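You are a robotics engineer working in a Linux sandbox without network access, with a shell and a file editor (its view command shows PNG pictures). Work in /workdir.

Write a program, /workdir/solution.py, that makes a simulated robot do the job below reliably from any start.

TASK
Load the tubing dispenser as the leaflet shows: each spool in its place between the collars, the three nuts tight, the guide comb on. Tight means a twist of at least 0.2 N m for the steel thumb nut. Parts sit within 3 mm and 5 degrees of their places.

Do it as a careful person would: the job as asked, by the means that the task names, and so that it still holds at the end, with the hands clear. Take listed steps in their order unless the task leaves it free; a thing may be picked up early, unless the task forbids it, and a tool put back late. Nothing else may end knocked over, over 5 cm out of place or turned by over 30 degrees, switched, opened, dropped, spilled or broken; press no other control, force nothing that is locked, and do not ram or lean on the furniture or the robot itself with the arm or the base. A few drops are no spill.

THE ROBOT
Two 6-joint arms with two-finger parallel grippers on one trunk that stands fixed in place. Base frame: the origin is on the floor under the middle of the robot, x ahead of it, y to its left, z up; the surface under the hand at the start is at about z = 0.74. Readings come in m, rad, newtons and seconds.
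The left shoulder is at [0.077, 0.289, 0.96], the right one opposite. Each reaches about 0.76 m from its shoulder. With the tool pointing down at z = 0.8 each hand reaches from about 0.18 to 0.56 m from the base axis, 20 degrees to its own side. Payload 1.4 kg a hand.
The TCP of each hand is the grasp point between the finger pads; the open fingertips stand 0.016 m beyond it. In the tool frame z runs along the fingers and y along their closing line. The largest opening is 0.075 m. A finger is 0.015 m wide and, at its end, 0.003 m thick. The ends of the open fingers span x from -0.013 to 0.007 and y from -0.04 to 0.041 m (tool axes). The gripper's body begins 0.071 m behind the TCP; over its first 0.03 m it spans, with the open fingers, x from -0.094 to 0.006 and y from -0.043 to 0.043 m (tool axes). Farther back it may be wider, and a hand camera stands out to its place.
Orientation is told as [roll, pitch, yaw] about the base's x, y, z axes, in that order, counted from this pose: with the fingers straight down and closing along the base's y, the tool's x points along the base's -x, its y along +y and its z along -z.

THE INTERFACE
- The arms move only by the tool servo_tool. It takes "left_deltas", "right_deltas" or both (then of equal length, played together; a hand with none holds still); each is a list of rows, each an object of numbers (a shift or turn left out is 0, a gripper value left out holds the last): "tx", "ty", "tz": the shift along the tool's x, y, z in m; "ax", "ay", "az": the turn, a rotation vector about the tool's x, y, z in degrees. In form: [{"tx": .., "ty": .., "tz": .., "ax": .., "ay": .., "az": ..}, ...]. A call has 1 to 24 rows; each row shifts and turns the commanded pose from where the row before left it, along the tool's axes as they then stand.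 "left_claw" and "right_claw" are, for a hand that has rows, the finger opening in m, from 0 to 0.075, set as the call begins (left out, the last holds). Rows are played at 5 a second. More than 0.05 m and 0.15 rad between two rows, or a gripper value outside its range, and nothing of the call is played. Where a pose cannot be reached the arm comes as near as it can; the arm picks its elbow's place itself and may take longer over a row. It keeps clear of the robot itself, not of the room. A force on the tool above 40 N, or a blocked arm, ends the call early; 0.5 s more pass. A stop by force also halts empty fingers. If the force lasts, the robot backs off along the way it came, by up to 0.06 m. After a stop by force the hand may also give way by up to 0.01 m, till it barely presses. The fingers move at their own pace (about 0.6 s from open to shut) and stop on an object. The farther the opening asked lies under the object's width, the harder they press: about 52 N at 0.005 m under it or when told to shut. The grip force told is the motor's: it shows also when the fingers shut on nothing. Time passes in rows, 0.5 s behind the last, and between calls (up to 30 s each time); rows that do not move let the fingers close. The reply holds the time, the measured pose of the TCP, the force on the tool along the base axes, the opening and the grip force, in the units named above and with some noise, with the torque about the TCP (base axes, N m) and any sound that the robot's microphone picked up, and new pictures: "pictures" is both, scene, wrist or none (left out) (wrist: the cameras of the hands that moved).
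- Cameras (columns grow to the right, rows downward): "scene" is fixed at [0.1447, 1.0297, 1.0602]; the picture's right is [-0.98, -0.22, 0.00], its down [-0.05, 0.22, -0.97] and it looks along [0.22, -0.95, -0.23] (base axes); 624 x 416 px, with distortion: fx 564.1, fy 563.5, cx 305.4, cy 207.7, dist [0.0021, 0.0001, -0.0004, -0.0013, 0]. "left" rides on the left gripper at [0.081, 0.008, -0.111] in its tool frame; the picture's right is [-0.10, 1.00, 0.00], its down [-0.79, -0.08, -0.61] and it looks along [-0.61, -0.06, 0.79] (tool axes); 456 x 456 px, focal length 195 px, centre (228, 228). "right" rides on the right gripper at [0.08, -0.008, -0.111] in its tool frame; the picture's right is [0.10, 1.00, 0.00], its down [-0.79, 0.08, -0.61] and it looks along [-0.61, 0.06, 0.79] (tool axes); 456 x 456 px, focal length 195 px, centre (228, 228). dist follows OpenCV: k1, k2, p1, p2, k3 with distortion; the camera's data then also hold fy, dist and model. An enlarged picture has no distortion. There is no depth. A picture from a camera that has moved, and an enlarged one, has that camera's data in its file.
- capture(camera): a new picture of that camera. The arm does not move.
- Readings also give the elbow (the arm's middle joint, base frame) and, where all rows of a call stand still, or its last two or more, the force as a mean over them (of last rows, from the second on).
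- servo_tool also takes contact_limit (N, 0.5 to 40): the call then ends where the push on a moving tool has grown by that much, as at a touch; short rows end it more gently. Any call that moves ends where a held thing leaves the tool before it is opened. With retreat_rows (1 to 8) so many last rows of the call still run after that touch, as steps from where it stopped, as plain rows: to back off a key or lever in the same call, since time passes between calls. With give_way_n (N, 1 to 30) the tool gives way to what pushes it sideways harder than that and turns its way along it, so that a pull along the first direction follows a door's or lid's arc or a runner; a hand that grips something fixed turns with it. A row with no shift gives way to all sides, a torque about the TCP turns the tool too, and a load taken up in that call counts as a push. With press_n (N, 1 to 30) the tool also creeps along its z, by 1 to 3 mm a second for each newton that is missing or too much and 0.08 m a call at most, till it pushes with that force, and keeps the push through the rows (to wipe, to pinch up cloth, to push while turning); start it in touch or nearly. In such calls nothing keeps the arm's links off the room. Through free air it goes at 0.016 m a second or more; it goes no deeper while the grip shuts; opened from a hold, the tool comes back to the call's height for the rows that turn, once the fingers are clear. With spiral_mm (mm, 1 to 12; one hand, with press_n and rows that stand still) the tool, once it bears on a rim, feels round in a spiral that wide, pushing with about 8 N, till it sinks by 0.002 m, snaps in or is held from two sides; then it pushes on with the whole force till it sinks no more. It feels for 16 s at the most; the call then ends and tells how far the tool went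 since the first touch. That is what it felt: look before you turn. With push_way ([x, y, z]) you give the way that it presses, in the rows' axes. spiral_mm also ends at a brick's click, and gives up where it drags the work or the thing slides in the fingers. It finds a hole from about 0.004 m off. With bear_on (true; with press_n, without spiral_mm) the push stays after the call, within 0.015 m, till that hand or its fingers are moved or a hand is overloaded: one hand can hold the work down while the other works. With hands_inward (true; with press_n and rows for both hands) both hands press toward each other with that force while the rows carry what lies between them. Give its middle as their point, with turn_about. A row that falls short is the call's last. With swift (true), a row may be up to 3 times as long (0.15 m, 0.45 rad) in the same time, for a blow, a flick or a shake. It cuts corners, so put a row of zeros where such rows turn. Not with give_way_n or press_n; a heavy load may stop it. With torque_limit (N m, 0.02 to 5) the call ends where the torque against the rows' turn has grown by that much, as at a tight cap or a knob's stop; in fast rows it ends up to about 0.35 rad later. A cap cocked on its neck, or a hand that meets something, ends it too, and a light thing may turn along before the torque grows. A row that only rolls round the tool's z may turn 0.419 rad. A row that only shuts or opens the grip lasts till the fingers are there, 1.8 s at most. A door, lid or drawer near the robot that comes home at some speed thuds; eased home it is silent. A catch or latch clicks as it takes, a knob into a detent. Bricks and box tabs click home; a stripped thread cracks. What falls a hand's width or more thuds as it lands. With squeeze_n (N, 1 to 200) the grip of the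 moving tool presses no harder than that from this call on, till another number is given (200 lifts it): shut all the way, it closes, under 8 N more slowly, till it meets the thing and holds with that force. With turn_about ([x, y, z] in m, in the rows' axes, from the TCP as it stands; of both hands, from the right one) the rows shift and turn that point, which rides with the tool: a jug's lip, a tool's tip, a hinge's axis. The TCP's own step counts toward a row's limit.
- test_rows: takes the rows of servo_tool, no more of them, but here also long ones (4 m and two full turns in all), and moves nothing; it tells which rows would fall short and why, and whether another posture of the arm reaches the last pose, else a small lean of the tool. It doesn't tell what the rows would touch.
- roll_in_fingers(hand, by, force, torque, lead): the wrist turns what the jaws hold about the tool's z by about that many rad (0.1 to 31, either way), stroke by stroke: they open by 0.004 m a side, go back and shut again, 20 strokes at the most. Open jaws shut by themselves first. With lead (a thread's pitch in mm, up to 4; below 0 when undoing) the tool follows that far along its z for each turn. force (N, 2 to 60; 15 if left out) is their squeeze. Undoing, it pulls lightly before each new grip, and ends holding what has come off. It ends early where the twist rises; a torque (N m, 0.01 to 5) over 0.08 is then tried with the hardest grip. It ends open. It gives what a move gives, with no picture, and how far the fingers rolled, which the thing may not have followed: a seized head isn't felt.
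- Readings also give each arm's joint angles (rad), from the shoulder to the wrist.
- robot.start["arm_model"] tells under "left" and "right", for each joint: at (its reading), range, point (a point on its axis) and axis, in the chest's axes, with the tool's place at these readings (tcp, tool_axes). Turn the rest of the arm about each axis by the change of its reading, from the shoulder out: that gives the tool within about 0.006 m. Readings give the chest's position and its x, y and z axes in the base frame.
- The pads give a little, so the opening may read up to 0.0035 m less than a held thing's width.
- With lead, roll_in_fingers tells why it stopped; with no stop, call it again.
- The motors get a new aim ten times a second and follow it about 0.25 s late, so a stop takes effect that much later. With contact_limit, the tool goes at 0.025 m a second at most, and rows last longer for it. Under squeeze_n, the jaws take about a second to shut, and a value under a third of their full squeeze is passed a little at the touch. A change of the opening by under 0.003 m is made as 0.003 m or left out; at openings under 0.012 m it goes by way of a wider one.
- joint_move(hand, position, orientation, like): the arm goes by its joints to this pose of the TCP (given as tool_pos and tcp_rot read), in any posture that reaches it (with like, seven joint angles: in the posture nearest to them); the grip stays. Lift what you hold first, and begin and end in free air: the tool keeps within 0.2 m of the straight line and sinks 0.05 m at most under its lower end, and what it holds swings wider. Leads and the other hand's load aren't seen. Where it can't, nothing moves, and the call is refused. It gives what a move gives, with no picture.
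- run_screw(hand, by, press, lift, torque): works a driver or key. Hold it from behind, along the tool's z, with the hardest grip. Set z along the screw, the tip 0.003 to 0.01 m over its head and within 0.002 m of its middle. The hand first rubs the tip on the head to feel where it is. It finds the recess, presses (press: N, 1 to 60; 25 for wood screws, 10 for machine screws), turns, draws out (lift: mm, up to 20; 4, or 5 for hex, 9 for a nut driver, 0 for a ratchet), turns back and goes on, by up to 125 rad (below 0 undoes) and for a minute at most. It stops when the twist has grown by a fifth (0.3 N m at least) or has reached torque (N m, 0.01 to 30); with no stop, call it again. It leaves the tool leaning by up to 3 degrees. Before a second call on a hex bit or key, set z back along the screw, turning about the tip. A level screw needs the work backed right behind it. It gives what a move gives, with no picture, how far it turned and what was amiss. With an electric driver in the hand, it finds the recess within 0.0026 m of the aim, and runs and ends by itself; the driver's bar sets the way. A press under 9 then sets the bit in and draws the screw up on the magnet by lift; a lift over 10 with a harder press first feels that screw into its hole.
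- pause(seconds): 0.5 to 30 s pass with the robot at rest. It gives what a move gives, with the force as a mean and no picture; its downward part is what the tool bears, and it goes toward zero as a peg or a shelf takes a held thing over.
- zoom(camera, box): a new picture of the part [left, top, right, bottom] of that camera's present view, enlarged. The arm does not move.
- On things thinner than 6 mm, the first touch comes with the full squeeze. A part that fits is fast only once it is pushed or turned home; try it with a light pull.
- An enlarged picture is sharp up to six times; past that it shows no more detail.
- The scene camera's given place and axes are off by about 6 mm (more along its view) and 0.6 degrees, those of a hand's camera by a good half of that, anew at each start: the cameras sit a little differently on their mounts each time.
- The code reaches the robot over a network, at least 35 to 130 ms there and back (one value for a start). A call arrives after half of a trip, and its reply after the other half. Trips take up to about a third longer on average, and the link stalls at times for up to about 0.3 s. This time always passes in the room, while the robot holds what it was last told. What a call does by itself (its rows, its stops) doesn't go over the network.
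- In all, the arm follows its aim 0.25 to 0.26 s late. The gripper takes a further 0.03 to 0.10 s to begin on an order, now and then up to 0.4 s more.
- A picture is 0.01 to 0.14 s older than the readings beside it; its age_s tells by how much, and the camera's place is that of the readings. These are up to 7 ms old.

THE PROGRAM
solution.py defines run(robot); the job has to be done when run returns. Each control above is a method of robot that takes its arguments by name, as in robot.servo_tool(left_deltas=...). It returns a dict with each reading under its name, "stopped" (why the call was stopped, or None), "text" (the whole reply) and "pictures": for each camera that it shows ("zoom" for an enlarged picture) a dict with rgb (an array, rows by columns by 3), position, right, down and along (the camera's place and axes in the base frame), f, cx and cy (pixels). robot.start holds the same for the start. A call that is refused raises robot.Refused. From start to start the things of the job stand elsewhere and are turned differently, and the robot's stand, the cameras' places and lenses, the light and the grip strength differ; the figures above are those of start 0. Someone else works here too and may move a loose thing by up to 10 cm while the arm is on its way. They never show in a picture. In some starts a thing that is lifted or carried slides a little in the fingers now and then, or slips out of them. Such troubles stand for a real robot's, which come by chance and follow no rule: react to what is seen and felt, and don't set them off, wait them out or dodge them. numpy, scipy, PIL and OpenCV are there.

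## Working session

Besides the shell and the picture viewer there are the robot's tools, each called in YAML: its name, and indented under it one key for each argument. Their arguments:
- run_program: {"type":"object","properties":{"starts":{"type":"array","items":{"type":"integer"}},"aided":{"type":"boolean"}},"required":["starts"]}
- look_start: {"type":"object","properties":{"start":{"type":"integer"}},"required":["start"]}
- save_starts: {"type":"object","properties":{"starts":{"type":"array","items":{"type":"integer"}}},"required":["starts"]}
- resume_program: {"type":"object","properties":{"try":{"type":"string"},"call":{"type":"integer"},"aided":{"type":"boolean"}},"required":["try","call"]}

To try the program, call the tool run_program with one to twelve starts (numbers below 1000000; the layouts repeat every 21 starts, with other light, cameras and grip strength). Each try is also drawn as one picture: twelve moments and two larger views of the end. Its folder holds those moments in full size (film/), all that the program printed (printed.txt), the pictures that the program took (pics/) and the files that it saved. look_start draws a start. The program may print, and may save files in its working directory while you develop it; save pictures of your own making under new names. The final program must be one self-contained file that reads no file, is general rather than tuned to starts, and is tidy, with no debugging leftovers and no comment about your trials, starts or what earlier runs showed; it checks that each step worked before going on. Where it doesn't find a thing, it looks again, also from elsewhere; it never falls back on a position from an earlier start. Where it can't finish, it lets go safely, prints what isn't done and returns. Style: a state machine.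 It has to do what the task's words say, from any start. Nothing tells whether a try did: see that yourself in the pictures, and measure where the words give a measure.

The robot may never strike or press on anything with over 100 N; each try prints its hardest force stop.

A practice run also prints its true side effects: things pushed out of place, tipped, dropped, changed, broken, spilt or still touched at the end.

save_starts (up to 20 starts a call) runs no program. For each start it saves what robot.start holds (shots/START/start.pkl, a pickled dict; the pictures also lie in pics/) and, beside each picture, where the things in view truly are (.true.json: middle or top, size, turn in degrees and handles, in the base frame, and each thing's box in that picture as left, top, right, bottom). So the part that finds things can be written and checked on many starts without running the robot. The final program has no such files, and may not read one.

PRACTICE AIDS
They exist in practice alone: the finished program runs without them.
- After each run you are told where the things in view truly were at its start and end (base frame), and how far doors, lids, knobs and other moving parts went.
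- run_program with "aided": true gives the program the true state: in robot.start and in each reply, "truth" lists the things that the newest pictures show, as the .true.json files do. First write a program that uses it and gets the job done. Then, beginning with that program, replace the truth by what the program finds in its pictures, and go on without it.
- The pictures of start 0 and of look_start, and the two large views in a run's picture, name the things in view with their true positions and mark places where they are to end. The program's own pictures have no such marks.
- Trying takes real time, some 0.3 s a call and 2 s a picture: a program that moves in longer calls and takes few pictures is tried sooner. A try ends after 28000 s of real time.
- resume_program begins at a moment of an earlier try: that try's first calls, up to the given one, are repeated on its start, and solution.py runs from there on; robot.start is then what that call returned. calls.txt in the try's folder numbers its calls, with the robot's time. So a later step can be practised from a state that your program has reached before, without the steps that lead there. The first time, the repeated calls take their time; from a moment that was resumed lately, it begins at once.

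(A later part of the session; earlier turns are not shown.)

```bash
cd /workdir; cat src/h_job.py
```

```text
# ---------------------------------------------------------------- the state machine

IN_HAND = np.array([0.7 * MM, 0.3 * MM, 0.7 * MM, 0.5 * DEG, 1.5 * DEG, 0.7 * DEG])
SLID = np.array([1 * MM, 0.1 * MM, 1 * MM, 0.2 * DEG, 2 * DEG, 0.2 * DEG])
SEATED = np.array([0.4 * MM, 0.4 * MM, 0.7 * MM, 0.3 * DEG, 0.3 * DEG, 0.3 * DEG])
NUDGED = np.array([1 * MM, 1 * MM, 0, 0, 0, 0.4 * DEG])
RINGS = {kind for kind, _, _ in LAYERS}
HOLES = {"bar": (RODS[0], RODS[-1]), "comb": PIN_YS}
PITCH, ENOUGH_TWIST, AIMED_TWIST = 1.25 * MM, 0.32, 0.4
MOST_TROUBLES = 12


class Job:
    """Each state is a method that gives the next state."""

    def __init__(self, robot):
        self.robot, self.bench = robot, Bench(robot)
        self.planner = Planner(self.bench)
        self.placed, self.tight, self.plan = [], [], None
        self.troubles, self.tries, self.twist = 0, 0, 0.0
        self.state = self.survey

    def run(self):
        while self.state is not None:
            self.state = self.step()

    def step(self):
        try:
            return self.state()
        except (Trouble, self.robot.Refused) as trouble:
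            print(f"Step {len(self.placed) + 1}: {trouble}.")
            self.troubles += 1
            return self.recover if self.troubles <= MOST_TROUBLES else self.give_up

    def seat(self, part=None):
        """The place of a part: that of the next step, unless the part is on already."""
        return self.bench.base.world() @ frame(STEPS[self.placed.index(part) if part in self.placed else len(self.placed)][2])

    def candidates(self):
        """The parts at hand for the leaflet's next step; for want of the right spool, those of unknown colour."""
        kind, colour, _ = STEPS[len(self.placed)]
        loose = [part for part in self.bench.known() if part.kind == kind and part not in self.placed]
        return [part for part in loose if part.colour == colour] or [part for part in loose if part.colour is None]

    def slack_nuts(self):
        return [part for part in self.placed if part.kind == "nut" and part not in self.tight]

    def survey(self):
        """Both arms look over the table, and learn their errors by it."""
        for arm, number in itertools.product(self.bench.arms, range(4)):
            if self.bench.go_to(arm, self.bench.lookout(arm, number)):
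                self.bench.discover(arm.look())
        return self.search

    def search(self):
        """Looks for what is missing: round the place where the last part was, then from the lookouts."""
        bench, outlooks = self.bench, []
        if self.plan is not None and bench.missing():
            place = np.array([*self.plan.part.place()[:2], TABLE])
            outlooks = [(self.plan.arm, hand) for hand in bench.outlooks(self.plan.arm, place)]
        outlooks += [(arm, bench.lookout(arm, number)) for numbers in (range(4, len(LOOKOUTS)), range(4))
                     for arm in bench.arms for number in numbers]
        for arm, hand in outlooks:
            if bench.missing() and bench.go_to(arm, hand):
                bench.discover(arm.look())
        if bench.missing():
            bench.misleading.clear()
        if not bench.base.known:
            raise Trouble("the base is not to be found")
        return self.carry if self.plan and self.plan.arm.load() else self.choose

    def recover(self):
        """Frees the hand after a trouble, and decides how to go on."""
        if self.plan is None:
            self.forget(self.candidates())
            return self.search
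        arm, part = self.plan.arm, self.plan.part
        self.planner.failed.append(self.plan)
        offset = part.place() - self.seat(part)[:3, 3]
        at_seat = arm.load() and self.bench.base.known and length(offset[:2]) < 0.012
        if arm.load() and self.holds():
            if at_seat and offset[2] < self.planner.entry(self.seat()) - self.gate_depth():
                return self.release
            arm.move(lifted(arm.hand(), 0.015))
            near_source = gap(part.world(), self.plan.source.pose)[0] < 0.07
            return self.put_back if near_source or self.troubles > 1 else self.search
        if at_seat:
            return self.release
        if part.known and part not in self.placed:
            part.settle(part.world())
            self.forget([part])
        arm.grip(self.plan.grasp.opening, squeeze_n=200)
        if self.bench.clearance(arm, arm.hand(), arm.opening) < 0.012 or arm.hand()[2, 3] < TABLE + 0.04:
            arm.move(lifted(arm.hand(), 0.03))
        return self.search

    def forget(self, parts):
        """Has these parts sought anew. After more than one trouble, other places than the first one's come first."""
        if self.troubles > 1 and parts:
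            self.bench.misleading.append((parts[0].kind, parts[0].world()))
        for part in parts:
            part.known = False

    def holds(self):
        """Whether the fingers stand at the part's width."""
        return -5 * MM < self.plan.arm.opening - self.plan.grasp.width < 2 * MM

    def choose(self):
        if len(self.placed) == len(STEPS):
            return self.finish
        if len(self.placed) == len(STEPS) - 1 and self.slack_nuts():
            return self.reach_nut
        if not self.candidates() and self.plan and self.plan.released and self.plan.part not in self.placed:
            self.assume_seated()
            return self.check
        if not self.candidates():
            raise Trouble(f"no {STEPS[len(self.placed)][0]} is to be found")
        goals = self.planner.stations(self.candidates()[0], self.seat())
        self.plan = self.planner.direct(self.candidates(), goals)
        if goals and (self.plan is None or self.plan.merit < FAIR_MERIT):
            part = self.plan.part if self.plan else self.candidates()[0]
            self.bench.map_table(part)
            self.plan = best([self.plan, self.planner.relay(part, goals)])
            if self.plan is None and part.kind == "bar":
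                self.plan = self.planner.tow(part)
        if self.plan is None:
            raise Trouble(f"the {STEPS[len(self.placed)][0]} or its place is out of reach")
        return self.approach

    def approach(self):
        """Brings the fingers to the part, with a look from high and one from low above it.
        Where the robot's platform hides it from there, it is measured from an outlook."""
        bench, arm, part, grasp = self.bench, self.plan.arm, self.plan.part, self.plan.grasp
        part.pose = spun(part.pose, yaw_of(self.plan.source.pose) - yaw_of(part.world()))
        high, in_sight = min(part.shape.height + 0.012, 0.045), arm.sees(part.world() @ grasp.hand, part.skin())
        arm.grip(grasp.opening)
        if not any(bench.go_to(arm, hand) for hand in
                   ([lifted(part.world() @ grasp.hand, high)] if in_sight else bench.outlooks(arm, part.place()))):
            raise Trouble(f"there is no clear way to the {part.kind}")
        part.doubt(RESTING * (1, 1, 0, 0, 0, 0.5 * (not part.shape.round)))
        if not bench.confirm(arm, part, around=0.06):
            raise Trouble(f"the {part.kind} is not where it was")
        if part not in self.candidates():
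            return self.choose
        if not in_sight:
            bench.travel(arm, lifted(part.world() @ grasp.hand, high))
            bench.observe(arm.look())
        arm.move(lifted(part.world() @ grasp.hand, 0.014), shift=0.012)
        if in_sight and not bench.confirm(arm, part, around=0.015):
            raise Trouble(f"the {part.kind} is not under the fingers")
        if part.colour != STEPS[len(self.placed)][1]:
            raise Trouble("the spool's colour is not to be made out")
        arm.land(part.world() @ grasp.hand, [GRIP_POINT], 2.2 * MM if grasp.width else 1.2 * MM)
        return self.tow if self.plan.aim == "tow" else self.pick

    def tow(self):
        """Draws the bar nearer by the corner of the shut fingers, which sits in a hole of it."""
        arm, bar, plan = self.plan.arm, self.plan.part, self.plan
        corner = transform(plan.grasp.hand, FINGER_CORNER)
        shift = transform(plan.goal.pose, corner) - transform(bar.world(), corner)
        pressed = lifted(arm.hand(), -0.014)
        arm.sink(0.014)
        REC.note("   hooked", (transform(inverse(bar.world()) @ arm.hand(), FINGER_CORNER) - corner) / MM)
        arm.follow([shifted(pressed, part * shift) for part in paces(pressed, shifted(pressed, shift), 0.005)])
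        REC.note("   towed", (transform(inverse(plan.goal.pose) @ arm.hand(), FINGER_CORNER) - corner) / MM)
        bar.settle(plan.goal.pose, RESTING * (2, 2, 1, 1, 1, 3))
        arm.move(lifted(arm.hand(), HOVER), shift=0.012)
        if not self.bench.confirm(arm, bar, around=0.04):
            raise Trouble("the bar is not where it was drawn to")
        self.troubles += 1
        return self.choose if self.troubles <= MOST_TROUBLES else self.give_up

    def pick(self):
        arm, part, grasp = self.plan.arm, self.plan.part, self.plan.grasp
        arm.grip(0)
        if not self.holds():
            raise Trouble(f"the fingers did not get the {part.kind}")
        hand = arm.hand()
        aside = (hand[:3, 3] - transform(part.world(), grasp.hand[:3, 3])) @ hand[:3, 1]
        off_platform = np.array([1.5 * max(PLATFORM_FRONT * MM + 0.01 - part.skin()[:, 0].min(), 0), 0, 0])
        self.plan.source.pose = shifted(part.world(), off_platform)
        part.settle(shifted(part.world(), aside * hand[:3, 1]), IN_HAND, arm)
        arm.move(shifted(hand, HOVER * UP + off_platform), shift=0.012)
        if arm.sees(arm.hand(), part.skin()):
            self.find_in_hand()
        if gap(self.held().hand, grasp.hand)[0] > 0.012:
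            raise Trouble(f"the {part.kind} has slid too far in the fingers")
        return self.carry if self.plan.aim == "seat" else self.set_aside

    def find_in_hand(self, also=()):
        """Measures how the part sits in the fingers, in which it may have slid."""
        arm, part = self.plan.arm, self.plan.part
        before = part.pose
        part.doubt(SLID)
        if self.holds() and self.bench.confirm(arm, part, 0.014, also, SURE_SCORE):
            REC.note("   slid", 1, np.array(gap(before, part.pose)) / (MM, DEG))
            return
        part.doubt(3 * SLID)
        pads, closing = transform(arm.hand(), GRIP_POINT), arm.hand()[:3, 1]
        guesses = ([lifted(part.world(), -slide * MM) for slide in range(5, 30, 5)]
                   + [shifted(part.world(), slide * MM * np.cross(closing, UP)) for slide in (-5, 5)]
                   + [turned(part.world(), closing * angle * DEG, pads) for angle in (-36, -24, -12, 12, 24, 36)])
        if not (self.holds() and self.bench.confirm(arm, part, 0.035, also, guesses=guesses)):
            raise Trouble(f"the {part.kind} is not in the hand as it was")
        REC.note("   slid", 5, np.array(gap(before, part.pose)) / (MM, DEG))

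    def hand_for(self, pose):
        """The hand's pose that gives the part in it this pose."""
        return pose @ inverse(self.plan.part.world()) @ self.plan.arm.hand()

    def goal(self, height=0.0):
        """The pose that the part is to have at this height over its seat."""
        return lifted(self.seat(self.plan.part) @ self.plan.goal.turn, height)

    def holes(self, pose):
        return transform(pose, [(0, y * MM, 0) for y in HOLES.get(self.plan.part.kind, [0])])

    def height(self):
        """How far the highest hole of the part is over its seat."""
        return self.holes(self.plan.part.world())[:, 2].max() - self.goal()[2, 3]

    def set_aside(self):
        arm, spot = self.plan.arm, self.plan.goal.pose
        self.bench.travel(arm, self.hand_for(lifted(spot, HOVER)))
        self.bench.observe(arm.look())
        self.find_in_hand()
        return self.set_down(self.hand_for(spot), spot)

    def put_back(self):
        """Takes the part back to where it came from, for a new grasp."""
        source, arm = self.plan.source, self.plan.arm
        hand = source.pose @ source.grasp.hand
        hand = lifted(hand, max(source.pose[2, 3] - transform(hand @ inverse(arm.hand()), self.plan.part.skin())[:, 2].min(), 0))
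        self.bench.park(self.bench.other(arm))
        self.bench.travel(arm, lifted(hand, HOVER))
        return self.set_down(hand, source.pose)

    def set_down(self, hand, spot):
        arm, part = self.plan.arm, self.plan.part
        arm.move(lifted(hand, -2 * MM), shift=0.008)
        arm.grip(self.plan.grasp.opening)
        part.settle(standing(*part.place()[:2], spot[2, 3], yaw_of(part.world())))
        arm.move(lifted(arm.hand(), part.shape.height + 0.015), shift=0.015)
        if not self.bench.confirm(arm, part, around=0.03):
            raise Trouble(f"the {part.kind} does not stand where it was set down")
        return self.choose

    def held(self):
        """The grasp as it has turned out."""
        return Grasp(inverse(self.plan.part.world()) @ self.plan.arm.hand(), self.plan.grasp.width)

    def off_plan(self):
        """Whether the part has slid, or the base has moved, too far for the plan to hold."""
        return any(distance > 7 * MM or angle > 7 * DEG for distance, angle
                   in (gap(self.held().hand, self.plan.grasp.hand), gap(self.seat(), self.plan.goal.place)))

    def carry(self):
        plan = self.plan
        if plan.aim == "aside":
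            return self.set_aside
        if self.off_plan():
            goal = self.planner.station(plan.arm, plan.part, self.seat(), self.held())
            REC.note("   replanned", goal and goal.merit)
            if goal is None:
                raise Trouble(f"the {plan.part.kind} can't be seated as it is held")
            plan.goal, plan.grasp = goal, goal.grasp
        self.bench.park(self.bench.other(plan.arm))
        self.bench.travel(plan.arm, self.hand_for(self.goal(self.planner.rise(self.seat()))))
        self.find_base()
        self.tries = 0
        return self.insert

    def find_base(self):
        """Measures where the base stands, which any touch may have shifted."""
        base = self.bench.base
        base.doubt(NUDGED)
        base.known = self.bench.confirm(self.plan.arm, base, least=GOOD_SCORE)
        if not base.known:
            raise Trouble("the base is not where it was")
        return True

    def again(self, state, most, complaint):
        """Gives this state for one more try, unless there have been too many."""
        self.tries += 1
        if self.tries > most:
            raise Trouble(complaint)
        return state

    def gate_depth(self):
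        """How far under the tips of the rods or pins the part begins to be a close fit."""
        return (ROD_TOP - ROD_SHOULDER) * MM * (self.plan.part.kind in RINGS)

    def insert(self):
        """Lines the part's holes up just over the gate, the level of the close fit, and lowers it through.
        After a try in vain, it is measured and lined up once more from right over the gate."""
        arm, part = self.plan.arm, self.plan.part
        gate = self.planner.entry(self.seat()) - self.gate_depth()
        behind = -0.4 * MM * arm_plane(arm.bearing(part.place()))[0]
        if self.tries:
            arm.doubt()
        for _ in range(2 if self.tries else 1):
            self.find_in_hand(self.holes(self.goal(gate - 0.02)))
            if self.off_plan():
                return self.carry
            arm.land(self.hand_for(shifted(self.goal(gate + 4 * MM), behind)),
                     transform(inverse(arm.hand()), self.holes(part.world())), 1.3 * MM if part.kind in RINGS else 0.8 * MM)
        if part.kind == "nut":
            return self.start_nut
        arm.sink(self.height() - gate + 0.011)
        REC.note("   sunk", (self.height() - gate) / MM, (self.holes(self.goal()) - self.holes(part.world()))[:, :2].ravel() / MM, arm.reply[arm.name + "_force"])
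        if self.height() > gate - 5 * MM:
            arm.move(self.hand_for(self.goal(gate + 0.016)), shift=0.01)
            return self.again(self.insert, 5, f"the {part.kind} does not go on")
        arm.move(self.hand_for(self.goal(self.plan.goal.short)), shift=0.012)
        REC.note("   low", self.plan.goal.short / MM, self.height() / MM, arm.reply[arm.name + "_force"])
        return self.release

    def swing(self, first, last, height, hold, **options):
        """Takes the hand round the rod from one clockwise angle to another; hold is its pose in the nut's frame."""
        angles = np.linspace(first, last, int(abs(last - first) / 0.13) + 2)[1:]
        self.plan.arm.follow([spun(self.goal(height), -angle) @ hold for angle in angles], **options)

    def start_nut(self):
        """Gives the nut its first turn on the thread, and tries it with a light pull."""
        arm, part, gate = self.plan.arm, self.plan.part, self.planner.entry(self.seat())
        hold, sweep = inverse(part.world()) @ arm.hand(), self.plan.goal.sweep
        arm.sink(self.height() - gate + 5 * MM)
        REC.note("   sunk", (self.height() - gate) / MM, (self.holes(self.goal()) - self.holes(part.world()))[:, :2].ravel() / MM, arm.reply[arm.name + "_force"])
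        self.swing(0, sweep, gate - 3 * MM, hold)
        before = self.height()
        arm.move(lifted(arm.hand(), 9 * MM), shift=0.005)
        REC.note("   pulled", (before - gate) / MM, (self.height() - before) / MM, arm.reply[arm.name + "_force"])
        if self.height() - before > 5 * MM:
            self.swing(sweep, 0, gate + 0.016, hold)
            return self.again(self.insert, 7, "the nut does not take the thread")
        arm.move(lifted(arm.hand(), before - self.height()))
        return self.release

    def release(self):
        arm, part = self.plan.arm, self.plan.part
        rise = self.planner.rise(self.seat()) - self.height()
        arm.grip(self.plan.grasp.opening)
        self.plan.released = True
        self.assume_seated()
        arm.move(lifted(arm.hand(), max(rise, 0)), shift=0.02)
        return self.check

    def assume_seated(self):
        part, seat = self.plan.part, self.seat()
        part.settle(lifted(seat, self.planner.entry(seat) * (part.kind == "nut")), SEATED, self.bench.base)

    def check(self):
        """Looks whether the part is in its place; if it doesn't seem so, also from elsewhere."""
        bench, arm, part = self.bench, self.plan.arm, self.plan.part
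        if not (bench.confirm(arm, part, around=0.03)
                or any(bench.go_to(arm, hand) and self.find_base() and bench.confirm(arm, part, around=0.03)
                       for hand in bench.outlooks(arm, part.place()))):
            raise Trouble(f"the {part.kind} is not in its place")
        self.placed.append(part)
        self.troubles, self.planner.failed = 0, []
        return self.choose

    def reach_nut(self):
        """Brings the hand that can turn it best over the next slack nut."""
        nut = self.slack_nuts()[0]
        station = best(self.planner.stations(nut, self.seat(nut)))
        if station is None:
            raise Trouble("no hand can turn the nut")
        self.plan, self.tries, self.twist = Plan(nut, station, station), 0, 0.0
        self.bench.park(self.bench.other(station.arm))
        station.arm.grip(station.grasp.opening)
        self.bench.travel(station.arm, spun(self.goal(HOVER), -station.sweep / 2) @ station.grasp.hand)
        return self.gauge_nut

    def gauge_nut(self):
        """Measures how high the nut stands. It is tight if it is down and has borne enough twist."""
        arm, nut = self.plan.arm, self.plan.part
        self.find_base()
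        nut.doubt(np.array([0, 0, 1.5 * MM, 0, 0, 0]))
        if not self.bench.confirm(arm, nut, around=0.03):
            raise Trouble("the nut is not on its rod")
        REC.note("   gauge", self.height() / MM)
        if self.twist > ENOUGH_TWIST and self.height() < 2 * MM:
            self.tight.append(nut)
            self.troubles, self.planner.failed = 0, []
            return self.choose
        return self.again(self.run_down, 8, "the nut does not get tight")

    def run_down(self):
        """Spins the nut toward the bar with a grip so light that it slips when the nut gets there."""
        arm, nut, grasp, sweep = self.plan.arm, self.plan.part, self.plan.grasp, self.plan.goal.sweep
        left = max(self.height() + 1.2 * MM, 0.5 * MM)
        strokes = int(np.ceil(min(left / PITCH, 3.6) * 2 * np.pi / sweep))
        self.swing(sweep / 2, 0, HOVER, grasp.hand)
        arm.land(self.goal(self.height()) @ grasp.hand, [GRIP_POINT], 2.2 * MM)
        for stroke in range(strokes):
            if stroke:
                self.swing(sweep, 0, self.height(), grasp.hand, wait=3, opening=grasp.width + 0.012)
            self.swing(0, sweep, self.height(), grasp.hand, wait=6, opening=0, squeeze_n=20)
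            REC.note("   stroke", arm.twist(), transform(inverse(self.goal(self.height())), (arm.hand() @ inverse(grasp.hand))[:3, 3]) / MM)
            if not self.holds():
                raise Trouble("the fingers did not get the nut")
            nut.pose = lifted(nut.pose, -np.clip(self.height(), 0, PITCH * sweep / (2 * np.pi)))
            left -= PITCH * sweep / (2 * np.pi)
        self.swing(sweep, sweep / 2 - 20 * DEG, self.height(), grasp.hand, wait=3, opening=grasp.opening, squeeze_n=200)
        return self.tighten if left <= 0 else self.leave_nut

    def tighten(self):
        """Turns the nut on in small steps with the full grip, till the wrist feels the twist."""
        arm, nut, grasp = self.plan.arm, self.plan.part, self.plan.grasp
        angles = self.plan.goal.sweep / 2 + np.arange(-12, 13, 3) * DEG
        self.swing(angles[0] - 8 * DEG, angles[0], 0, grasp.hand)
        REC.note("   at", transform(inverse(self.goal()), (arm.hand() @ inverse(grasp.hand))[:3, 3]) / MM)
        twists, self.twist = [0.0], 0.0
        arm.grip(0)
        for first, last in zip(angles, angles[1:]):
            if self.twist < AIMED_TWIST and self.holds():
                self.swing(first, last, 0, grasp.hand)
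                twists.append(arm.twist())
                self.twist = np.mean(sorted(twists)[-2:])
        REC.note("   twists", twists[1:])
        arm.grip(grasp.opening)
        return self.leave_nut

    def leave_nut(self):
        self.plan.arm.move(spun(self.goal(HOVER), -self.plan.goal.sweep / 2) @ self.plan.grasp.hand, shift=0.012)
        return self.gauge_nut

    def finish(self):
        for arm in self.bench.arms:
            self.bench.park(arm)
        print("The dispenser is loaded.")

    def give_up(self):
        """Sets down what is held, takes the hands away and tells what is not done."""
        with contextlib.suppress(Trouble, self.robot.Refused):
            if self.plan and self.plan.arm.load() and self.holds():
                self.put_back()
        for arm in self.bench.arms:
            with contextlib.suppress(Trouble, self.robot.Refused):
                arm.grip(min(arm.opening + 0.02, 0.075))
                self.bench.park(arm)
        left = [" ".join(filter(None, (colour, kind))) for kind, colour, _ in STEPS[len(self.placed):]]
        print(f"Not done. Not in place: {', '.join(left) or 'nothing'}. Nuts not tight: {len(RODS) - len(self.tight)}.")


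def run(robot):
    Job(robot).run()
```

```bash
cd /workdir; cat src/d_vision2.py src/f_bench.py
```

```text
# ---------------------------------------------------------------- finding things anywhere on the table

AREA = np.array([(0.1, -0.62), (0.86, 0.72)])
TRAY_FLOOR, TRAY_RIM, TABLE_CELL = TABLE + 4 * MM, TABLE + 10 * MM, 5 * MM
SPOOL_HUES = {"red": (-5, 15), "orange": (23, 12), "yellow": (52, 17), "green": (130, 40), "blue": (222, 35)}


def ramp(value, zero, one):
    return np.clip((value - zero) / (one - zero), 0, 1)


def hue_saturation_value(rgb):
    return np.moveaxis(cv2.cvtColor(np.atleast_3d(rgb).astype(np.float32), cv2.COLOR_RGB2HSV), 2, 0)


def likeness(rgb, kind):
    """How well each pixel has the colour of the upper face of this kind of thing, from 0 to 1."""
    hue, saturation, value = hue_saturation_value(rgb)

    def near(wanted, within):
        return ramp(np.abs(wrap(hue - wanted, 360)), within + 8, within)

    if kind == "base":
        return near(218, 25) * ramp(saturation, 0.15, 0.28)
    if kind == "comb":
        return near(0, 10) * ramp(saturation, 0.4, 0.55)
    if kind == "brass collar":
        return near(52, 14) * ramp(saturation, 0.25, 0.45)
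    if kind == "table":
        return near(30, 12) * ramp(saturation, 0.08, 0.14) * ramp(saturation, 0.55, 0.48) * ramp(value, 50, 70)
    if kind == "spacer":
        return ramp(value, 115, 85) * ramp(saturation, 0.55, 0.35)
    return ramp(saturation, 0.22, 0.12) * (ramp(value, 60, 100) if kind in ("nut", "bar") else ramp(value, 150, 190))


def cells(size):
    xs, ys = (np.arange(low, high, size) for low, high in AREA.T)
    return np.stack(np.meshgrid(xs, ys, indexing="ij"), -1)


def from_above(view, z, size):
    """The picture as seen from above on the level z: colours, which cells it shows, and their places."""
    places = cells(size)
    camera = view.arm.camera()
    local = (np.dstack([places, np.full(places.shape[:2], z)]) - camera[:3, 3]) @ camera[:3, :3]
    pixels = view.centre + view.f * local[..., :2] / local[..., 2:].clip(0.01)
    coarse = np.dstack(np.meshgrid(*(np.arange(2, side, 4.0) for side in view.rgb.shape[1::-1])))
    rays = np.dstack([(coarse - view.centre) / view.f, np.ones(coarse.shape[:2])]).reshape(-1, 3)
    clear = view.shows(transform(camera, 0.2 * rays), coarse.reshape(-1, 2), []).reshape(coarse.shape[:2])
    clear = cv2.erode(clear.astype(np.float32), np.ones((3, 3)), borderType=cv2.BORDER_CONSTANT, borderValue=0)
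    shown = (sample(clear, pixels / 4 - 0.5) > 0.5) & (local[..., 2] > 0.03) & (local[..., 2] < view.f * 3.2 * MM)
    return sample(view.rgb, pixels), shown, places


def peaks(merit, least, apart):
    tops = np.argwhere((merit > least) & (merit >= cv2.dilate(merit, np.ones((apart, apart)))))
    return sorted(map(tuple, tops), key=lambda cell: -merit[cell])[:10]


def round_candidates(view, kind):
    """Merits and poses of places that show the upper face of a round thing of this kind."""
    shape, size = SHAPES[kind], 1.25 * MM
    rgb, shown, places = from_above(view, TRAY_FLOOR + shape.height, size)
    half = int(shape.reach / size) + 6
    across, down = np.meshgrid(*[np.arange(-half, half + 1.0) * size] * 2)
    radii, twice = np.hypot(across, down), 2 * np.arctan2(down, across)
    bore = 4.2 * MM if kind == "nut" else 7.6 * MM

    def mean_over(image, weights):
        return cv2.filter2D(image.astype(np.float32), -1, weights.astype(np.float32)) / np.abs(weights).sum()

    field = edge_field(*gradients(rgb)) * shown[..., None]
    rim = np.exp(-0.5 * ((radii - shape.reach) / size) ** 2)
    roundness = (mean_over(field[..., 0], rim * np.cos(twice)) + mean_over(field[..., 1], rim * np.sin(twice)))
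    colour = likeness(rgb, kind) * shown
    face = mean_over(colour, (radii > bore + 1.5 * MM) & (radii < min(shape.reach - 1.5 * MM, 21 * MM)))
    around = mean_over(colour, (radii > shape.reach + 2 * MM) & (radii < shape.reach + 5 * MM))
    merit = roundness * np.clip(face - 0.5 * around, 0, 1)
    return [(merit[cell], standing(*places[cell], TRAY_FLOOR)) for cell in peaks(merit, 0.12, half)]


def long_candidates(view, kind):
    """Merits and poses of places that show a long thing of this kind."""
    box, size = SHAPES[kind].solids[0].limits, 2.5 * MM
    rgb, shown, _ = from_above(view, TABLE + box[2, 1], size)
    alike = likeness(rgb, kind)
    votes = ((alike - (likeness(rgb, "table") if kind == "base" else 1 - alike)) * shown).astype(np.float32)
    inner = tuple(int(span / size) | 1 for span in np.ptp(box[1::-1], axis=1))
    outer = tuple(span + 8 for span in inner)
    side, found, distinct = int(np.hypot(*votes.shape)), [], []
    for yaw in np.arange(-90, 90, 2.0):
        warp = cv2.getRotationMatrix2D((votes.shape[1] / 2, votes.shape[0] / 2), -yaw, 1)
        warp[:, 2] += (side - np.array(votes.shape[::-1])) / 2
        upright = cv2.warpAffine(votes, warp, (side, side))
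        inside, whole = (cv2.boxFilter(upright, -1, extent, normalize=False) for extent in (inner, outer))
        merit = 0.65 * inside / np.prod(inner) - 0.35 * (whole - inside) / (np.prod(outer) - np.prod(inner))
        for cell in peaks(merit, 0.4, 15):
            column, row = cv2.invertAffineTransform(warp) @ (*cell[::-1], 1)
            middle = standing(*(AREA[0] + size * np.array([row, column])), TABLE, yaw * DEG)
            found.append((merit[cell], middle @ frame((-box[0].mean(), 0, 0))))
    for merit, pose in sorted(found, key=lambda each: -each[0]):
        if all(gap(pose, other)[0] > 0.05 for _, other in distinct):
            distinct.append((merit, pose))
    return distinct[:3]


def bare_table(view):
    """For each cell of the table, whether the view shows it empty."""
    rgb, shown, _ = from_above(view, TABLE, TABLE_CELL)
    return (likeness(rgb, "table") > 0.5) & shown


def floor_under(view, pose, shape):
    """The level of what a round thing stands on: the table or a tray."""
    around = transform(pose, circle(shape.reach + 5 * MM, 0)[:, :3])
    bare = likeness(sample(view.rgb, view.project(around)[0]), "table")
    return TABLE if bare.mean() > 0.35 else TRAY_FLOOR


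def along_sight(view, pose, level):
    """The pose on this level that looks the same in the view."""
    sight = pose[:3, 3] - view.arm.camera()[:3, 3]
    return shifted(pose, sight * (level - pose[2, 3]) / sight[2])


def tubing_colour(view, spool, others):
    """The colour of the tubing on a spool, or None if too little of it shows."""
    toward = transform(inverse(spool.world()), view.arm.camera()[:3, 3])
    angles, heights = np.meshgrid(np.arctan2(toward[1], toward[0]) + np.linspace(-0.9, 0.9, 9), np.linspace(6, 30, 7))
    points = np.dstack([26.7 * np.cos(angles), 26.7 * np.sin(angles), heights]).reshape(-1, 3) * MM
    points = transform(spool.world(), points)
    pixels = view.project(points)[0]
    pixels = pixels[view.shows(points, pixels, others, [spool], np.zeros(len(points), int))]
    if len(pixels) < 16:
        return None
    hue, saturation, value = hue_saturation_value(sample(view.rgb, pixels))
    shares = {name: np.mean((np.abs(wrap(hue - wanted, 360)) < within) & (saturation > 0.25))
              for name, (wanted, within) in SPOOL_HUES.items()}
    shares["black"] = np.mean((saturation < 0.25) & (value < 110))
    return next((name for name, share in shares.items() if share > 0.6), None)


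def bar_holes_show(view, pose):
    """Whether two of the three holes of a bar at this pose stand out from its face."""
    holes_and_face = [sample(view.rgb, view.project(transform(pose, [(0, (y + beside) * MM, BAR.height) for y in RODS]))[0])
                      for beside in (0, 11, -11)]
    hole, *face = np.array(holes_and_face, float).mean(axis=(2, 3))
    return np.count_nonzero(hole < 0.85 * np.min(face, axis=0)) >= 2


# ---------------------------------------------------------------- the bench: seeing things and keeping clear of them

ROD_SPOOLS = ("black", "red", "blue"), ("yellow", "green", "orange")
LAYERS = [("brass collar", 12, [None] * 3), ("spool", 24, ROD_SPOOLS[0]), ("spacer", 60, [None] * 3),
          ("spool", 78, ROD_SPOOLS[1]), ("white collar", 114, [None] * 3)]
STEPS = ([(kind, colour, np.array([0, y, z]) * MM) for kind, z, colours in LAYERS for colour, y in zip(colours, RODS)]
         + [("bar", None, np.array([0, 0, ROD_SHOULDER]) * MM)]
         + [("nut", None, np.array([0, y, ROD_SHOULDER + 12]) * MM) for y in RODS]
         + [("comb", None, np.array([PIN_X, 0, PLATE_TOP]) * MM)])
LOOKOUTS = [(0.36, 0.12, -20, 10), (0.47, 0.06, -30, 22), (0.56, 0.32, 0, 24), (0.27, 0.32, 0, 5),
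            (0.26, 0.08, -40, 0), (0.4, 0.33, 3, 12), (0.6, 0.12, -20, 32), (0.64, 0.32, 0, 34)]
PARKING = 3
GOOD_SCORE, CLEAR_SCORE, SURE_SCORE = 0.42, 0.5, 0.6
LINK_RADIUS, ARMS_APART, FARTHEST_THING = 0.04, 0.11, 0.72


class Bench:
    """Both arms and all things."""

    def __init__(self, robot):
        self.belief = Belief()
        self.arms = [Arm(robot, self.belief, name) for name in ("right", "left")]
        self.base = Thing(self.belief, "base", BASE)
        self.parts = [Thing(self.belief, kind, SHAPES[kind]) for kind, _, _ in STEPS]
        self.platform = Thing(self.belief, "platform", PLATFORM)
        self.bare, self.misleading = np.zeros(cells(TABLE_CELL).shape[:2], bool), []
        for arm in self.arms:
            View(arm, robot.start["pictures"][arm.name]).fit([arm.fingers], [], [arm.fingers])

    def known(self):
        return [thing for thing in (self.base, *self.parts) if thing.known and (thing.holder is not self.base or self.base.known)]

    def missing(self):
        return [thing for thing in (self.base, *self.parts) if not thing.known]

    def obstacles(self):
        return [self.platform, *self.known()]

    def observe(self, view, *sought):
        """Corrects the belief by a view; gives the score and the number of samples of each thing in it."""
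        return dict.fromkeys(sought, (0.0, 0)) | self.fit(view, [thing for thing in self.known() if view.frames(thing.skin())], sought)

    def fit(self, view, things, sought):
        """Fits things to a view, and reads the colour of the spools that show well."""
        scores = view.fit(things, self.obstacles(), sought)
        for thing, (score, count) in scores.items():
            if thing.kind == "spool" and score > GOOD_SCORE and count > 25:
                thing.colour = tubing_colour(view, thing, self.obstacles()) or thing.colour
        return scores

    def rate(self, view, thing):
        """Corrects the belief by a view; gives how well it shows a thing, or that together with what it bears."""
        group = [thing] + [part for part in self.known() if part.holder is thing]
        found = self.observe(view, *group)
        scores, counts = np.array([found[each] for each in group]).T
        return max(scores[0] * (counts[0] > 15), scores @ counts / counts.sum() if counts.sum() > 30 else 0.0)

    def confirm(self, arm, thing, around=0.0, also=(), least=CLEAR_SCORE, guesses=()):
        """Whether an enlarged picture of a thing, and of further points, shows it where it should be or at one
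        of the guesses. Unless the first fit is sure, the arm's pose is doubted too, and found anew by the base
        if that bears the thing."""
        points = np.vstack([thing.skin(), *also])
        view = arm.look(np.vstack([points + around * offset for offset in (*np.eye(3)[:2], *-np.eye(3)[:2])]))
        before, poses = self.belief.snapshot(), [thing.world(), *guesses]
        fits = [(least, before), (self.rate(view, thing), self.belief.snapshot())]
        if guesses or fits[1][0] < SURE_SCORE:
            for pose in poses:
                self.belief.restore(before)
                thing.pose = thing.pose @ inverse(thing.world()) @ pose
                arm.doubt()
                if thing.holder is not self.base or self.rate(view, self.base) > GOOD_SCORE:
                    fits.append((self.rate(view, thing) - 0.03, self.belief.snapshot()))
        score, after = max(fits, key=lambda fit: fit[0])
        REC.note("   confirm", thing.kind, np.array([fit[0] for fit in fits[1:]]) * 100)
        self.belief.restore(after)
        return score > least

    def discover(self, view):
        """Drops the loose parts that a view doesn't bear out, and takes up the missing things that it shows."""
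        for thing, (score, count) in self.observe(view, *self.known()[:1]).items():
            if thing in self.parts and thing.holder is None and count > 60 and score < 0.2:
                thing.known = False
        found = [(merit + (kind == "base"), kind, pose) for kind in {thing.kind for thing in self.missing()}
                 for merit, pose in (round_candidates if SHAPES[kind].round else long_candidates)(view, kind)]
        for merit, kind, pose in sorted(found, key=lambda each: -each[0]):
            shape = SHAPES[kind]
            if shape.round:
                on_plate = along_sight(view, pose, TABLE + PLATE_TOP * MM)
                pose = (on_plate if self.base.known and self.base.distance(on_plate[None, :3, 3]) < 2 * MM
                        else along_sight(view, pose, floor_under(view, pose, shape)))
            core = transform(lifted(pose, 0.2 * shape.height), 0.6 * shape.skin)
            thing = next((thing for thing in self.missing() if thing.kind == kind), None)
            if thing and merit > 0.45 and self.may_be_at(kind, pose) and all(other.distance(core) > 0 for other in self.known()):
                thing.settle(pose, RESTING * (3, 3, 1, 1, 1, 1))
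                thing.colour = None
                score, count = self.fit(view, [thing], [thing])[thing]
                thing.known = (score > GOOD_SCORE and count > (25 if shape.round else 100)
                               and (kind != "bar" or bar_holes_show(view, thing.world())))

    def may_be_at(self, kind, pose):
        """Whether this pose is within reach, and no such thing has been sought there in vain."""
        return (min(length(pose[:2, 3] - SHOULDER[:2] * (1, arm.side)) for arm in self.arms) < FARTHEST_THING
                and all(gap(pose, there)[0] > 0.02 for each, there in self.misleading if each == kind))

    def go_to(self, arm, hand):
        """Whether there was a way for the hand to this pose."""
        try:
            self.park(self.other(arm))
            self.travel(arm, hand)
        except NoWay:
            return False
        return True

    def map_table(self, part):
        """Finds out afresh where the table is bare, but for this part."""
        places = cells(TABLE_CELL)
        local = transform(inverse(part.world()), np.dstack([places, np.full(places.shape[:2], TABLE + 5 * MM)]))
        seen = np.min([solid.distance(local.reshape(-1, 3)) for solid in part.shape.solids], axis=0) < 0.016
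        for arm, number in itertools.product(self.arms, (4, 0, 7, 5)):
            if self.go_to(arm, self.lookout(arm, number)):
                view = arm.look()
                self.discover(view)
                seen |= bare_table(view).ravel()
        self.bare = cv2.erode(seen.reshape(places.shape[:2]).astype(np.uint8), np.ones((5, 5))) > 0

    def is_bare(self, points):
        index = np.round((points[:, :2] - AREA[0]) / TABLE_CELL).astype(int)
        return (index >= 0).all() and (index < self.bare.shape).all() and self.bare[tuple(index.T)].all()

    def lookout(self, arm, number):
        x, y, yaw, tilt = LOOKOUTS[number]
        return arm.gaze(np.array([x, arm.side * y, TABLE]), 0.35, arm.side * yaw * DEG, tilt * DEG)

    def outlooks(self, arm, place):
        """Poses of a hand from which it sees this place from different sides."""
        poses = []
        for turn in (0, -0.5, 0.5):
            options = [arm.gaze(place, distance, arm.bearing(place) + turn, tilt * DEG)
                       for distance in (0.22, 0.28, 0.34) for tilt in (12, 24, 36, 48, 0, -12, -24)]
            poses += [hand for hand in options if arm.solve(hand)[1] > 0.01 and abs(hand[1, 3]) < max(SHOULDER[1], abs(place[1]))
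                      and arm.sees(hand, place[None] - (0.012, 0, 0)) and self.clearance(arm, hand, arm.opening) > 0.025][:1]
        return poses

    def other(self, arm):
        return self.arms[arm is self.arms[0]]

    def park(self, arm):
        if gap(arm.hand(), self.lookout(arm, PARKING))[0] > 0.03:
            self.travel(arm, self.lookout(arm, PARKING))

    def room(self, points, ignored=(), most=0.03):
        """How far these points stay from everything; a base that is being sought counts where it last stood."""
        for thing in (self.platform, self.base, *(part for part in self.parts if part.known)):
            if thing not in ignored and thing.holder not in self.arms:
                near = points[np.linalg.norm(points[:, :2] - thing.place()[:2], axis=1) < thing.shape.reach + most]
                most = min(most, thing.distance(near)) if len(near) else most
        return most

    def clearance(self, arm, hand, opening, load=None, ignored=()):
        """How far the arm stays from everything, with the points load that it carries."""
        body = transform(hand, BODY_SKIN)
        points = np.vstack([body, transform(hand, finger_skin(opening))] + ([] if load is None else [load]))
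        return min(body[:, 2].min() - TRAY_RIM, self.room(points, ignored), self.elbow_room(arm, hand),
                   self.room(skeleton(hand, arm.side), [*ignored, self.platform], 0.03 + LINK_RADIUS) - LINK_RADIUS)

    def elbow_room(self, arm, hand):
        """How far the arm stays from the other one when that is parked."""
        own, other = (np.vstack([skeleton(pose, side), transform(pose, HAND_CORE)])
                      for pose, side in ((hand, arm.side), (self.lookout(self.other(arm), PARKING), -arm.side)))
        return np.linalg.norm(own[:, None] - other, axis=2).min() - ARMS_APART

    def way(self, arm, start, goal, opening, part=None, hold=None):
        """The stops of the shortest clear way of a hand, two at the most between its ends, or None.
        It may carry a part; hold is its pose in the frame of that. Straight over an end, the room there will do."""
        load = part and transform(inverse(hold), part.shape.skin)

        def room(hand):
            return self.clearance(arm, hand, opening, part and transform(hand, load), [part])

        def needed(hand, end, free):
            rise = np.clip(hand[2, 3] - end[2, 3], 0, 0.06)
            return free - 2 * MM + 0.25 * gap(hand, lifted(end, rise))[0]

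        @functools.cache
        def is_clear(first, last, margin):
            poses = arm.route(stops[first], stops[last])
            poses += [between(before, after, 0.5) for before, after in zip([stops[first], *poses], poses)]
            return all(hand[2, 3] > min(start[2, 3], goal[2, 3]) - 0.015
                       and room(hand) > min(margin, *(needed(hand, end, free) for end, free in ends)) for hand in poses)

        ends = [(start, room(start)), (goal, room(goal))]
        stops = [start, goal] + [stop for hand in (start, between(start, goal, 0.5), goal) for stop in arm.above(hand)]
        apart = [[np.dot(gap(first, last), (1, 0.1)) + 0.03 for last in stops] for first in stops]
        for margin in (0.018, 0.006):
            free = [number for number in range(2, len(stops)) if room(stops[number]) > margin]
            ways = [(0, *via, 1) for count in range(3) for via in itertools.permutations(free, count)]
            for way in sorted(ways, key=lambda way: sum(apart[first][last] for first, last in zip(way, way[1:]))):
                if all(is_clear(first, last, margin) for first, last in sorted(zip(way, way[1:]), key=min)):
                    REC.note("   way", way, margin)
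                    return [stops[number] for number in way]
        return None

    def travel(self, arm, goal):
        """Takes the hand and its load to goal."""
        start, part = arm.hand(), arm.load()
        stops = self.way(arm, start, goal, arm.opening, part, part and inverse(part.world()) @ start)
        if stops is None:
            raise NoWay(f"the {arm.name} arm has no clear way")
        arm.follow(arm.route(*stops))
        if gap(arm.hand(), goal)[0] > 0.025:
            raise Trouble(f"the {arm.name} arm has not come to the end of its way")
```

```bash
cd /workdir; cat src/e_motion.py; cat dev/replay.py dev/lib.py dev/ov.py
```

```text
# ---------------------------------------------------------------- moving an arm

class Trouble(Exception):
    """A step went wrong; the state machine decides how to go on."""


class NoWay(Trouble):
    """The arm has not moved, for want of a clear way."""


ROW_SHIFT, ROW_TURN, CALL_ROWS = 0.048, 0.145, 24
HIGHEST_HAND = TABLE + 0.29
BIAS = np.array([0, -2, -2, -1, 0, 0.5]) / 1000
FRICTION = np.array([4.4, 4.2, 9, 10.3, 8, 6.4]) / 1000
LOAD_FRICTION = np.array([0, 1.26, 0, 0, 0, 0]) / 1000
STIFFNESS = np.array([80, 80, 80, 40, 10, 10])
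GRIP_POINT = np.array([1, 0, 12]) * MM


def paces(first, last, shift, turn=0.1):
    """For each row, the part of the way from first to last that is done; it begins and ends slowly."""
    distance, angle = gap(first, last)
    count = int(np.ceil(max(distance / shift, angle / turn))) + 2
    pace = np.minimum(np.minimum(np.arange(count) + 1.0, np.arange(count, 0, -1) - 0.5) / 2.5, 1) ** 1.5
    return np.cumsum(pace) / pace.sum()


class Arm(ArmModel):
    """Moves a hand to true poses. The aim, the joint angles commanded, leads by the lag of friction and load."""

    def __init__(self, robot, belief, name):
        super().__init__(belief, name)
        self.robot = robot
        self.begin_at(robot.start)
        picture = robot.start["pictures"][name]
        self.lens = picture["f"], np.array([picture["cx"], picture["cy"]]), len(picture["rgb"])
        self.fingers.settle(self.world(), [0.5 * MM] * 3 + [0.2 * DEG] * 3, self)

    def begin_at(self, reply):
        """At the start, and after a stop of either arm, the commanded pose is the measured one."""
        self.read(reply)
        self.aim, self.command = self.q, forward(self.q, self.side)[0]

    def load(self):
        return next((thing for thing in self.belief.members
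                     if getattr(thing, "holder", None) is self and thing is not self.fingers), None)

    def play(self, aims, opening=None, **options):
        """Takes the aim through these joint angles, in one row each unless that is too far."""
        path = [self.aim]
        for goal in np.clip(aims, LOWEST + (0, 0, 0.3, 0, 0, 0), HIGHEST):
            distance, angle = gap(forward(path[-1], self.side)[0], forward(goal, self.side)[0])
            path += list(np.linspace(path[-1], goal, int(1.05 * max(distance / ROW_SHIFT, angle / ROW_TURN)) + 2)[1:])
        if opening is not None:
            options[self.name + "_claw"] = float(np.clip(opening, 0, 0.075))
        for first in range(1, len(path), CALL_ROWS):
            self.send(path[first:first + CALL_ROWS], options)

    def send(self, aims, options):
        """One call. The rows are rounded as the robot rounds them, so that the commanded pose stays known."""
        rows, command = [], self.command
        for aim in aims:
            step = inverse(command) @ forward(aim, self.side)[0]
            shift, turn = step[:3, 3].round(4), (rotvec(step) / DEG).round(2)
            command = command @ frame(shift, rot(turn * DEG))
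            rows.append(dict(zip(("tx", "ty", "tz", "ax", "ay", "az"), [*shift.tolist(), *turn.tolist()])))
        self.read(self.robot.servo_tool(**{self.name + "_deltas": rows}, **options))
        self.aim, self.command = aims[-1], command
        if self.reply["stopped"]:
            for member in self.belief.members:
                if isinstance(member, Arm):
                    member.begin_at(self.reply)
            raise Trouble(f"the {self.name} arm was {self.reply['stopped']}")
        if "out of reach" in self.reply["text"]:
            self.regain()

    def regain(self):
        """Commands the pose that the hand has, since a row that fell short leaves the commanded one unknown."""
        self.aim = self.q + self.lags(self.q)[0]
        self.command = forward(self.aim, self.side)[0]
        self.read(self.robot.joint_move(hand=self.name, position=self.command[:3, 3].tolist(),
                                        orientation=angles_of(self.command).tolist(), like=np.insert(self.aim, 2, 0).tolist()))
        REC.note("   PRINT regained", (self.aim - self.q) / MM)

    def grip(self, opening, **options):
        self.play([self.aim], opening, **options)

    def lags(self, q):
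        """How far the aim must lead the joints to hold them here, and how much more to move them."""
        pose, points, axes = forward(q, self.side)
        weight = self.load().shape.weight if self.load() else 0.0
        return (BIAS + weight * np.cross(axes, pose[:3, 3] - points)[:, 2] / STIFFNESS,
                FRICTION + LOAD_FRICTION * np.abs(gravity_torques(q, self.side)))

    def twist(self):
        """The torque with which the hand turns what it holds clockwise, as seen from above."""
        return self.reply[self.name + "_moment"][2]

    def follow(self, poses, wait=0, **options):
        """Takes the hand through the poses, after so many rows of waiting."""
        q, way, travel = self.q.copy(), self.way.copy(), np.zeros(6)
        bias, friction = self.lags(q)
        pull = np.clip((self.aim - q - bias) / friction, -1.3, 1.3)
        aims = [self.aim] * wait
        for pose in poses:
            step = self.solve(pose, way)[0] - q
            step *= np.abs(step) > 0.0005
            travel = np.where(step * travel < 0, 0, travel) + step
            way, q, pull = np.clip(way + step / 0.003, -1, 1), q + step, np.where(step, np.sign(step), pull)
            bias, friction = self.lags(q)
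            aims.append(q + bias + pull * friction)
        self.play(aims, **options)
        REC.notes.append((REC.n(), self.name, q.copy(), self.q.copy(), self.aim.copy(), pull.copy(), travel.copy(), True, bias, friction, self.opening, REC.load(self), REC.state))
        moved = np.abs(travel) > 0.008
        self.way[moved] = pull[moved]

    def move(self, goal, shift=0.03, **options):
        start = self.hand()
        self.follow([between(start, goal, part) for part in paces(start, goal, shift)], **options)

    def sink(self, depth, **options):
        """Lowers the aim as it is, so that each joint goes on against the same friction."""
        aimed = forward(self.aim, self.side)[0]
        self.play([backward(lifted(aimed, -depth * part), self.side)[0]
                   for part in paces(aimed, lifted(aimed, depth), 0.007)], **options)

    def land(self, goal, points, within):
        """Comes down on goal, and does so again while these points of the hand miss their places sideways."""
        allowance = np.zeros(3)
        for tolerance in (*within * 1.15 ** np.arange(7), 5 * MM):
            self.move(shifted(goal, allowance), shift=0.01)
            misses = transform(goal, points) - transform(self.hand(), points)
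            REC.note("   land", misses[:, :2].ravel() / MM, "high", -misses[:, 2] / MM)
            if (np.linalg.norm(misses[:, :2], axis=1).max() < tolerance
                    and np.abs(misses[:, 2]).max() < 2 * MM + tolerance / 2):
                return
            if np.abs(misses).max() > 0.012:
                break
            allowance = np.clip(allowance + 0.35 * misses.mean(0), -4 * MM, 4 * MM)
            self.move(lifted(goal, 0.012), shift=0.012)
        raise Trouble(f"the {self.name} hand does not get to its goal")

    def route(self, *stops):
        """Poses on a way through these stops on which the joints turn evenly."""
        poses = []
        for first, last in zip(stops, stops[1:]):
            start, end = (backward(pose, self.side)[0] for pose in (first, last))
            poses += [forward(start + part * (end - start), self.side)[0] for part in paces(first, last, 0.036)]
        return poses

    def above(self, hand):
        """The poses within reach among some that lie above this one and nearer to the shoulder."""
        inward = -arm_plane(self.bearing(hand[:3, 3]))[0]
        poses = [shifted(hand, back * inward + up * UP) for back in (0, 0.04, 0.09, 0.16) for up in (0.02, 0.06, 0.11, 0.18)]
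        return [pose for pose in poses if pose[2, 3] < HIGHEST_HAND and self.solve(pose)[1] > 5 * MM]

    def look(self, points=None):
        """A picture; it is taken anew if the arm has crept on since its last reading."""
        picture = self.picture(points)
        if length(picture["position"] - (forward(self.q, self.side)[0] @ CAMERA_MOUNTS[self.name])[:3, 3]) > 2 * MM:
            REC.note("   crept")
            self.read(self.robot.pause(seconds=0.8))
            picture = self.picture(points)
        return View(self, picture)

    def picture(self, points, margin=10):
        """What the hand's camera shows; given points, enlarged to a square round them."""
        if points is None:
            return self.robot.capture(camera=self.name)["pictures"][self.name]
        focal, centre, size = self.lens
        local = transform(inverse(self.camera()), points)
        pixels = (centre + focal * local[:, :2] / local[:, 2:].clip(0.02)).clip(0, size)
        side = int(np.clip(np.ptp(pixels, axis=0).max() + 2 * margin, size / 6, size))
        left, top = (int(value) for value in np.clip((pixels.min(0) + pixels.max(0) - side) / 2, 0, size - side))
        return self.robot.zoom(camera=self.name, box=[left, top, left + side, top + side])["pictures"]["zoom"]

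    def gaze(self, target, distance, yaw, tilt):
        """The hand's pose that puts the target this far off in the part of the picture clear of the fingers."""
        axes = hand_axes(yaw, tilt)
        sight = np.array([-0.13, 0, 0.99])
        return frame(target - axes @ (distance * sight + CAMERA_MOUNTS[self.name][:3, 3]), axes)

    def sees(self, hand, points):
        """Whether most of these points are in sight from this pose of the hand, past the robot's platform."""
        eye = (hand @ inverse(self.fingers.pose) @ self.mount())[:3, 3]
        return PLATFORM.solids[0].hides(points, eye, np.zeros(len(points))).mean() < 0.3

    def bearing(self, place):
        return np.arctan2(place[1] - self.side * SHOULDER[1], place[0] - SHOULDER[0])


# replay(run, call): job at the checkpoint, wired to a robot that gives the logged replies
import sys; sys.path.insert(0,'/workdir/dev')
import lib
from lib import *
class Done(Exception): pass
class Fake:
    class Refused(Exception): pass
    def __init__(s,log,k,last,quiet=False): s.log,s.k,s.last=log,k,last; s.notes=[]; s.state=''; s.quiet=quiet
    def n(s): return s.k
    def load(s,a): return None
    def note(s,*a):
        if not s.quiet: print('[%d]'%s.k,*a)
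    def __getattr__(s,n):
        if n.startswith('__'): raise AttributeError(n)
        def g(**kw):
            if s.k>=s.last: raise Done()
            s.k+=1; name,_,r=s.log[s.k]
            assert name==n,(s.k,name,n)
            r=dict(r); r['pictures']={k:with_rgb(p) for k,p in r.get('pictures',{}).items()}
            return r
        return g
def replay(run,call,last,quiet=False):
    d='/workdir/runs/'+run; log,_=load_log(d); C=pickle.load(open(d+'/chk.pkl','rb')); k=max(c for c in C if c<=call)
    job=load_chk(d,k); f=Fake(log,k,last,quiet); lib.REC=f; job.robot=f
    for a in job.bench.arms: a.robot=f
    job.state=getattr(job,job.state); return job,f
def go(job):
    try: job.run()
    except Done: pass
def model(view,things,others,k=2):
    im=cv2.resize(view.rgb,None,fx=k,fy=k,interpolation=cv2.INTER_CUBIC); e=Edges(view,things,others)
    for u,v in e.pixels: cv2.circle(im,(int((u+.5)*k),int((v+.5)*k)),1,(0,255,0),-1)
    return im
import glob, sys, pickle, time
import numpy as np, cv2
np.set_printoptions(precision=2,suppress=True,linewidth=220)
for _f in sorted(glob.glob('/workdir/src/*.py')): exec(compile(open(_f).read(),_f,'exec'),globals())
def draw(view,k=2):
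    im=cv2.resize(view.rgb,None,fx=k,fy=k,interpolation=cv2.INTER_CUBIC)
    if hasattr(view,'last'):
        e,h=view.last
        for (u,v),w in zip(e.pixels,h): cv2.circle(im,(int((u+.5)*k),int((v+.5)*k)),1,(0,255,0) if w>0.4 else (255,0,0),-1)
    return im
def save(name,ims,cols=2):
    ims=list(ims)
    while len(ims)%cols: ims.append(np.zeros_like(ims[0]))
    cv2.imwrite(name,np.vstack([np.hstack(ims[i:i+cols]) for i in range(0,len(ims),cols)])[...,::-1])
def kind_of(name):
    for k,v in (('brass','brass collar'),('spacer','spacer'),('white','white collar'),('spool','spool'),('nut','nut'),('bar','bar'),('comb','comb')):
        if k in name: return v
from PIL import Image
import os
def load_log(d):
    log,notes=pickle.load(open(d+'/log.pkl','rb'))
    fs=sorted(glob.glob(d+'/pics/*.png'),key=lambda f:int(os.path.basename(f).split('_')[0]))
    for i,(n,kw,r) in enumerate(log):
        if isinstance(r,dict):
            for k,p in r.get('pictures',{}).items():
                f=next((f for f in fs if f.endswith('_'+k+'.png')),None); p['file']=f
                if f: fs.remove(f)
    return log,notes
def with_rgb(p):
    p=dict(p); p['rgb']=np.array(Image.open(p['file']).convert('RGB')); return p
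import io, zlib
class _U(pickle.Unpickler):
    def persistent_load(s,p): return None if p=='robot' else SHAPES[p[6:]] if p.startswith('shape:') else globals()[p[6:]]
def load_chk(d,call=None):
    C=pickle.load(open(d+'/chk.pkl','rb')); k=max(C) if call is None else max(c for c in C if c<=call)
    return _U(io.BytesIO(zlib.decompress(C[k][2]))).load()
# ov.py RUN call call ... : overlays of fits -> tmp/a.png
import sys; sys.path.insert(0,'/workdir/dev')
from lib import *
d='/workdir/runs/'+sys.argv[1]; log,_=load_log(d); base,fits=pickle.load(open(d+'/fits.pkl','rb'))
args=sys.argv[2:]; plain='-p' in args; args=[a for a in args if a!='-p']
calls=[c for a in args for c in (range(int(a.split('-')[0]),int(a.split('-')[1])+1) if '-' in a else [int(a)])]
ims=[]
for c in calls:
    r=log[c-base][2]
    if not isinstance(r,dict): continue
    for k,p in r.get('pictures',{}).items():
        im=cv2.resize(with_rgb(p)['rgb'],(456,456)).copy(); F=[f for f in fits if f[0]==c]
        if F and not plain:
            for (u,v),h in zip(F[-1][1].astype(float),F[-1][2]): cv2.circle(im,(int(u+.5),int(v+.5)),1,(0,255,0) if h else (255,0,255),-1)
        cv2.putText(im,str(c),(4,16),0,0.55,(255,255,0),2); ims.append(im)
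save('/workdir/tmp/a.png',ims,min(4,len(ims)))
```

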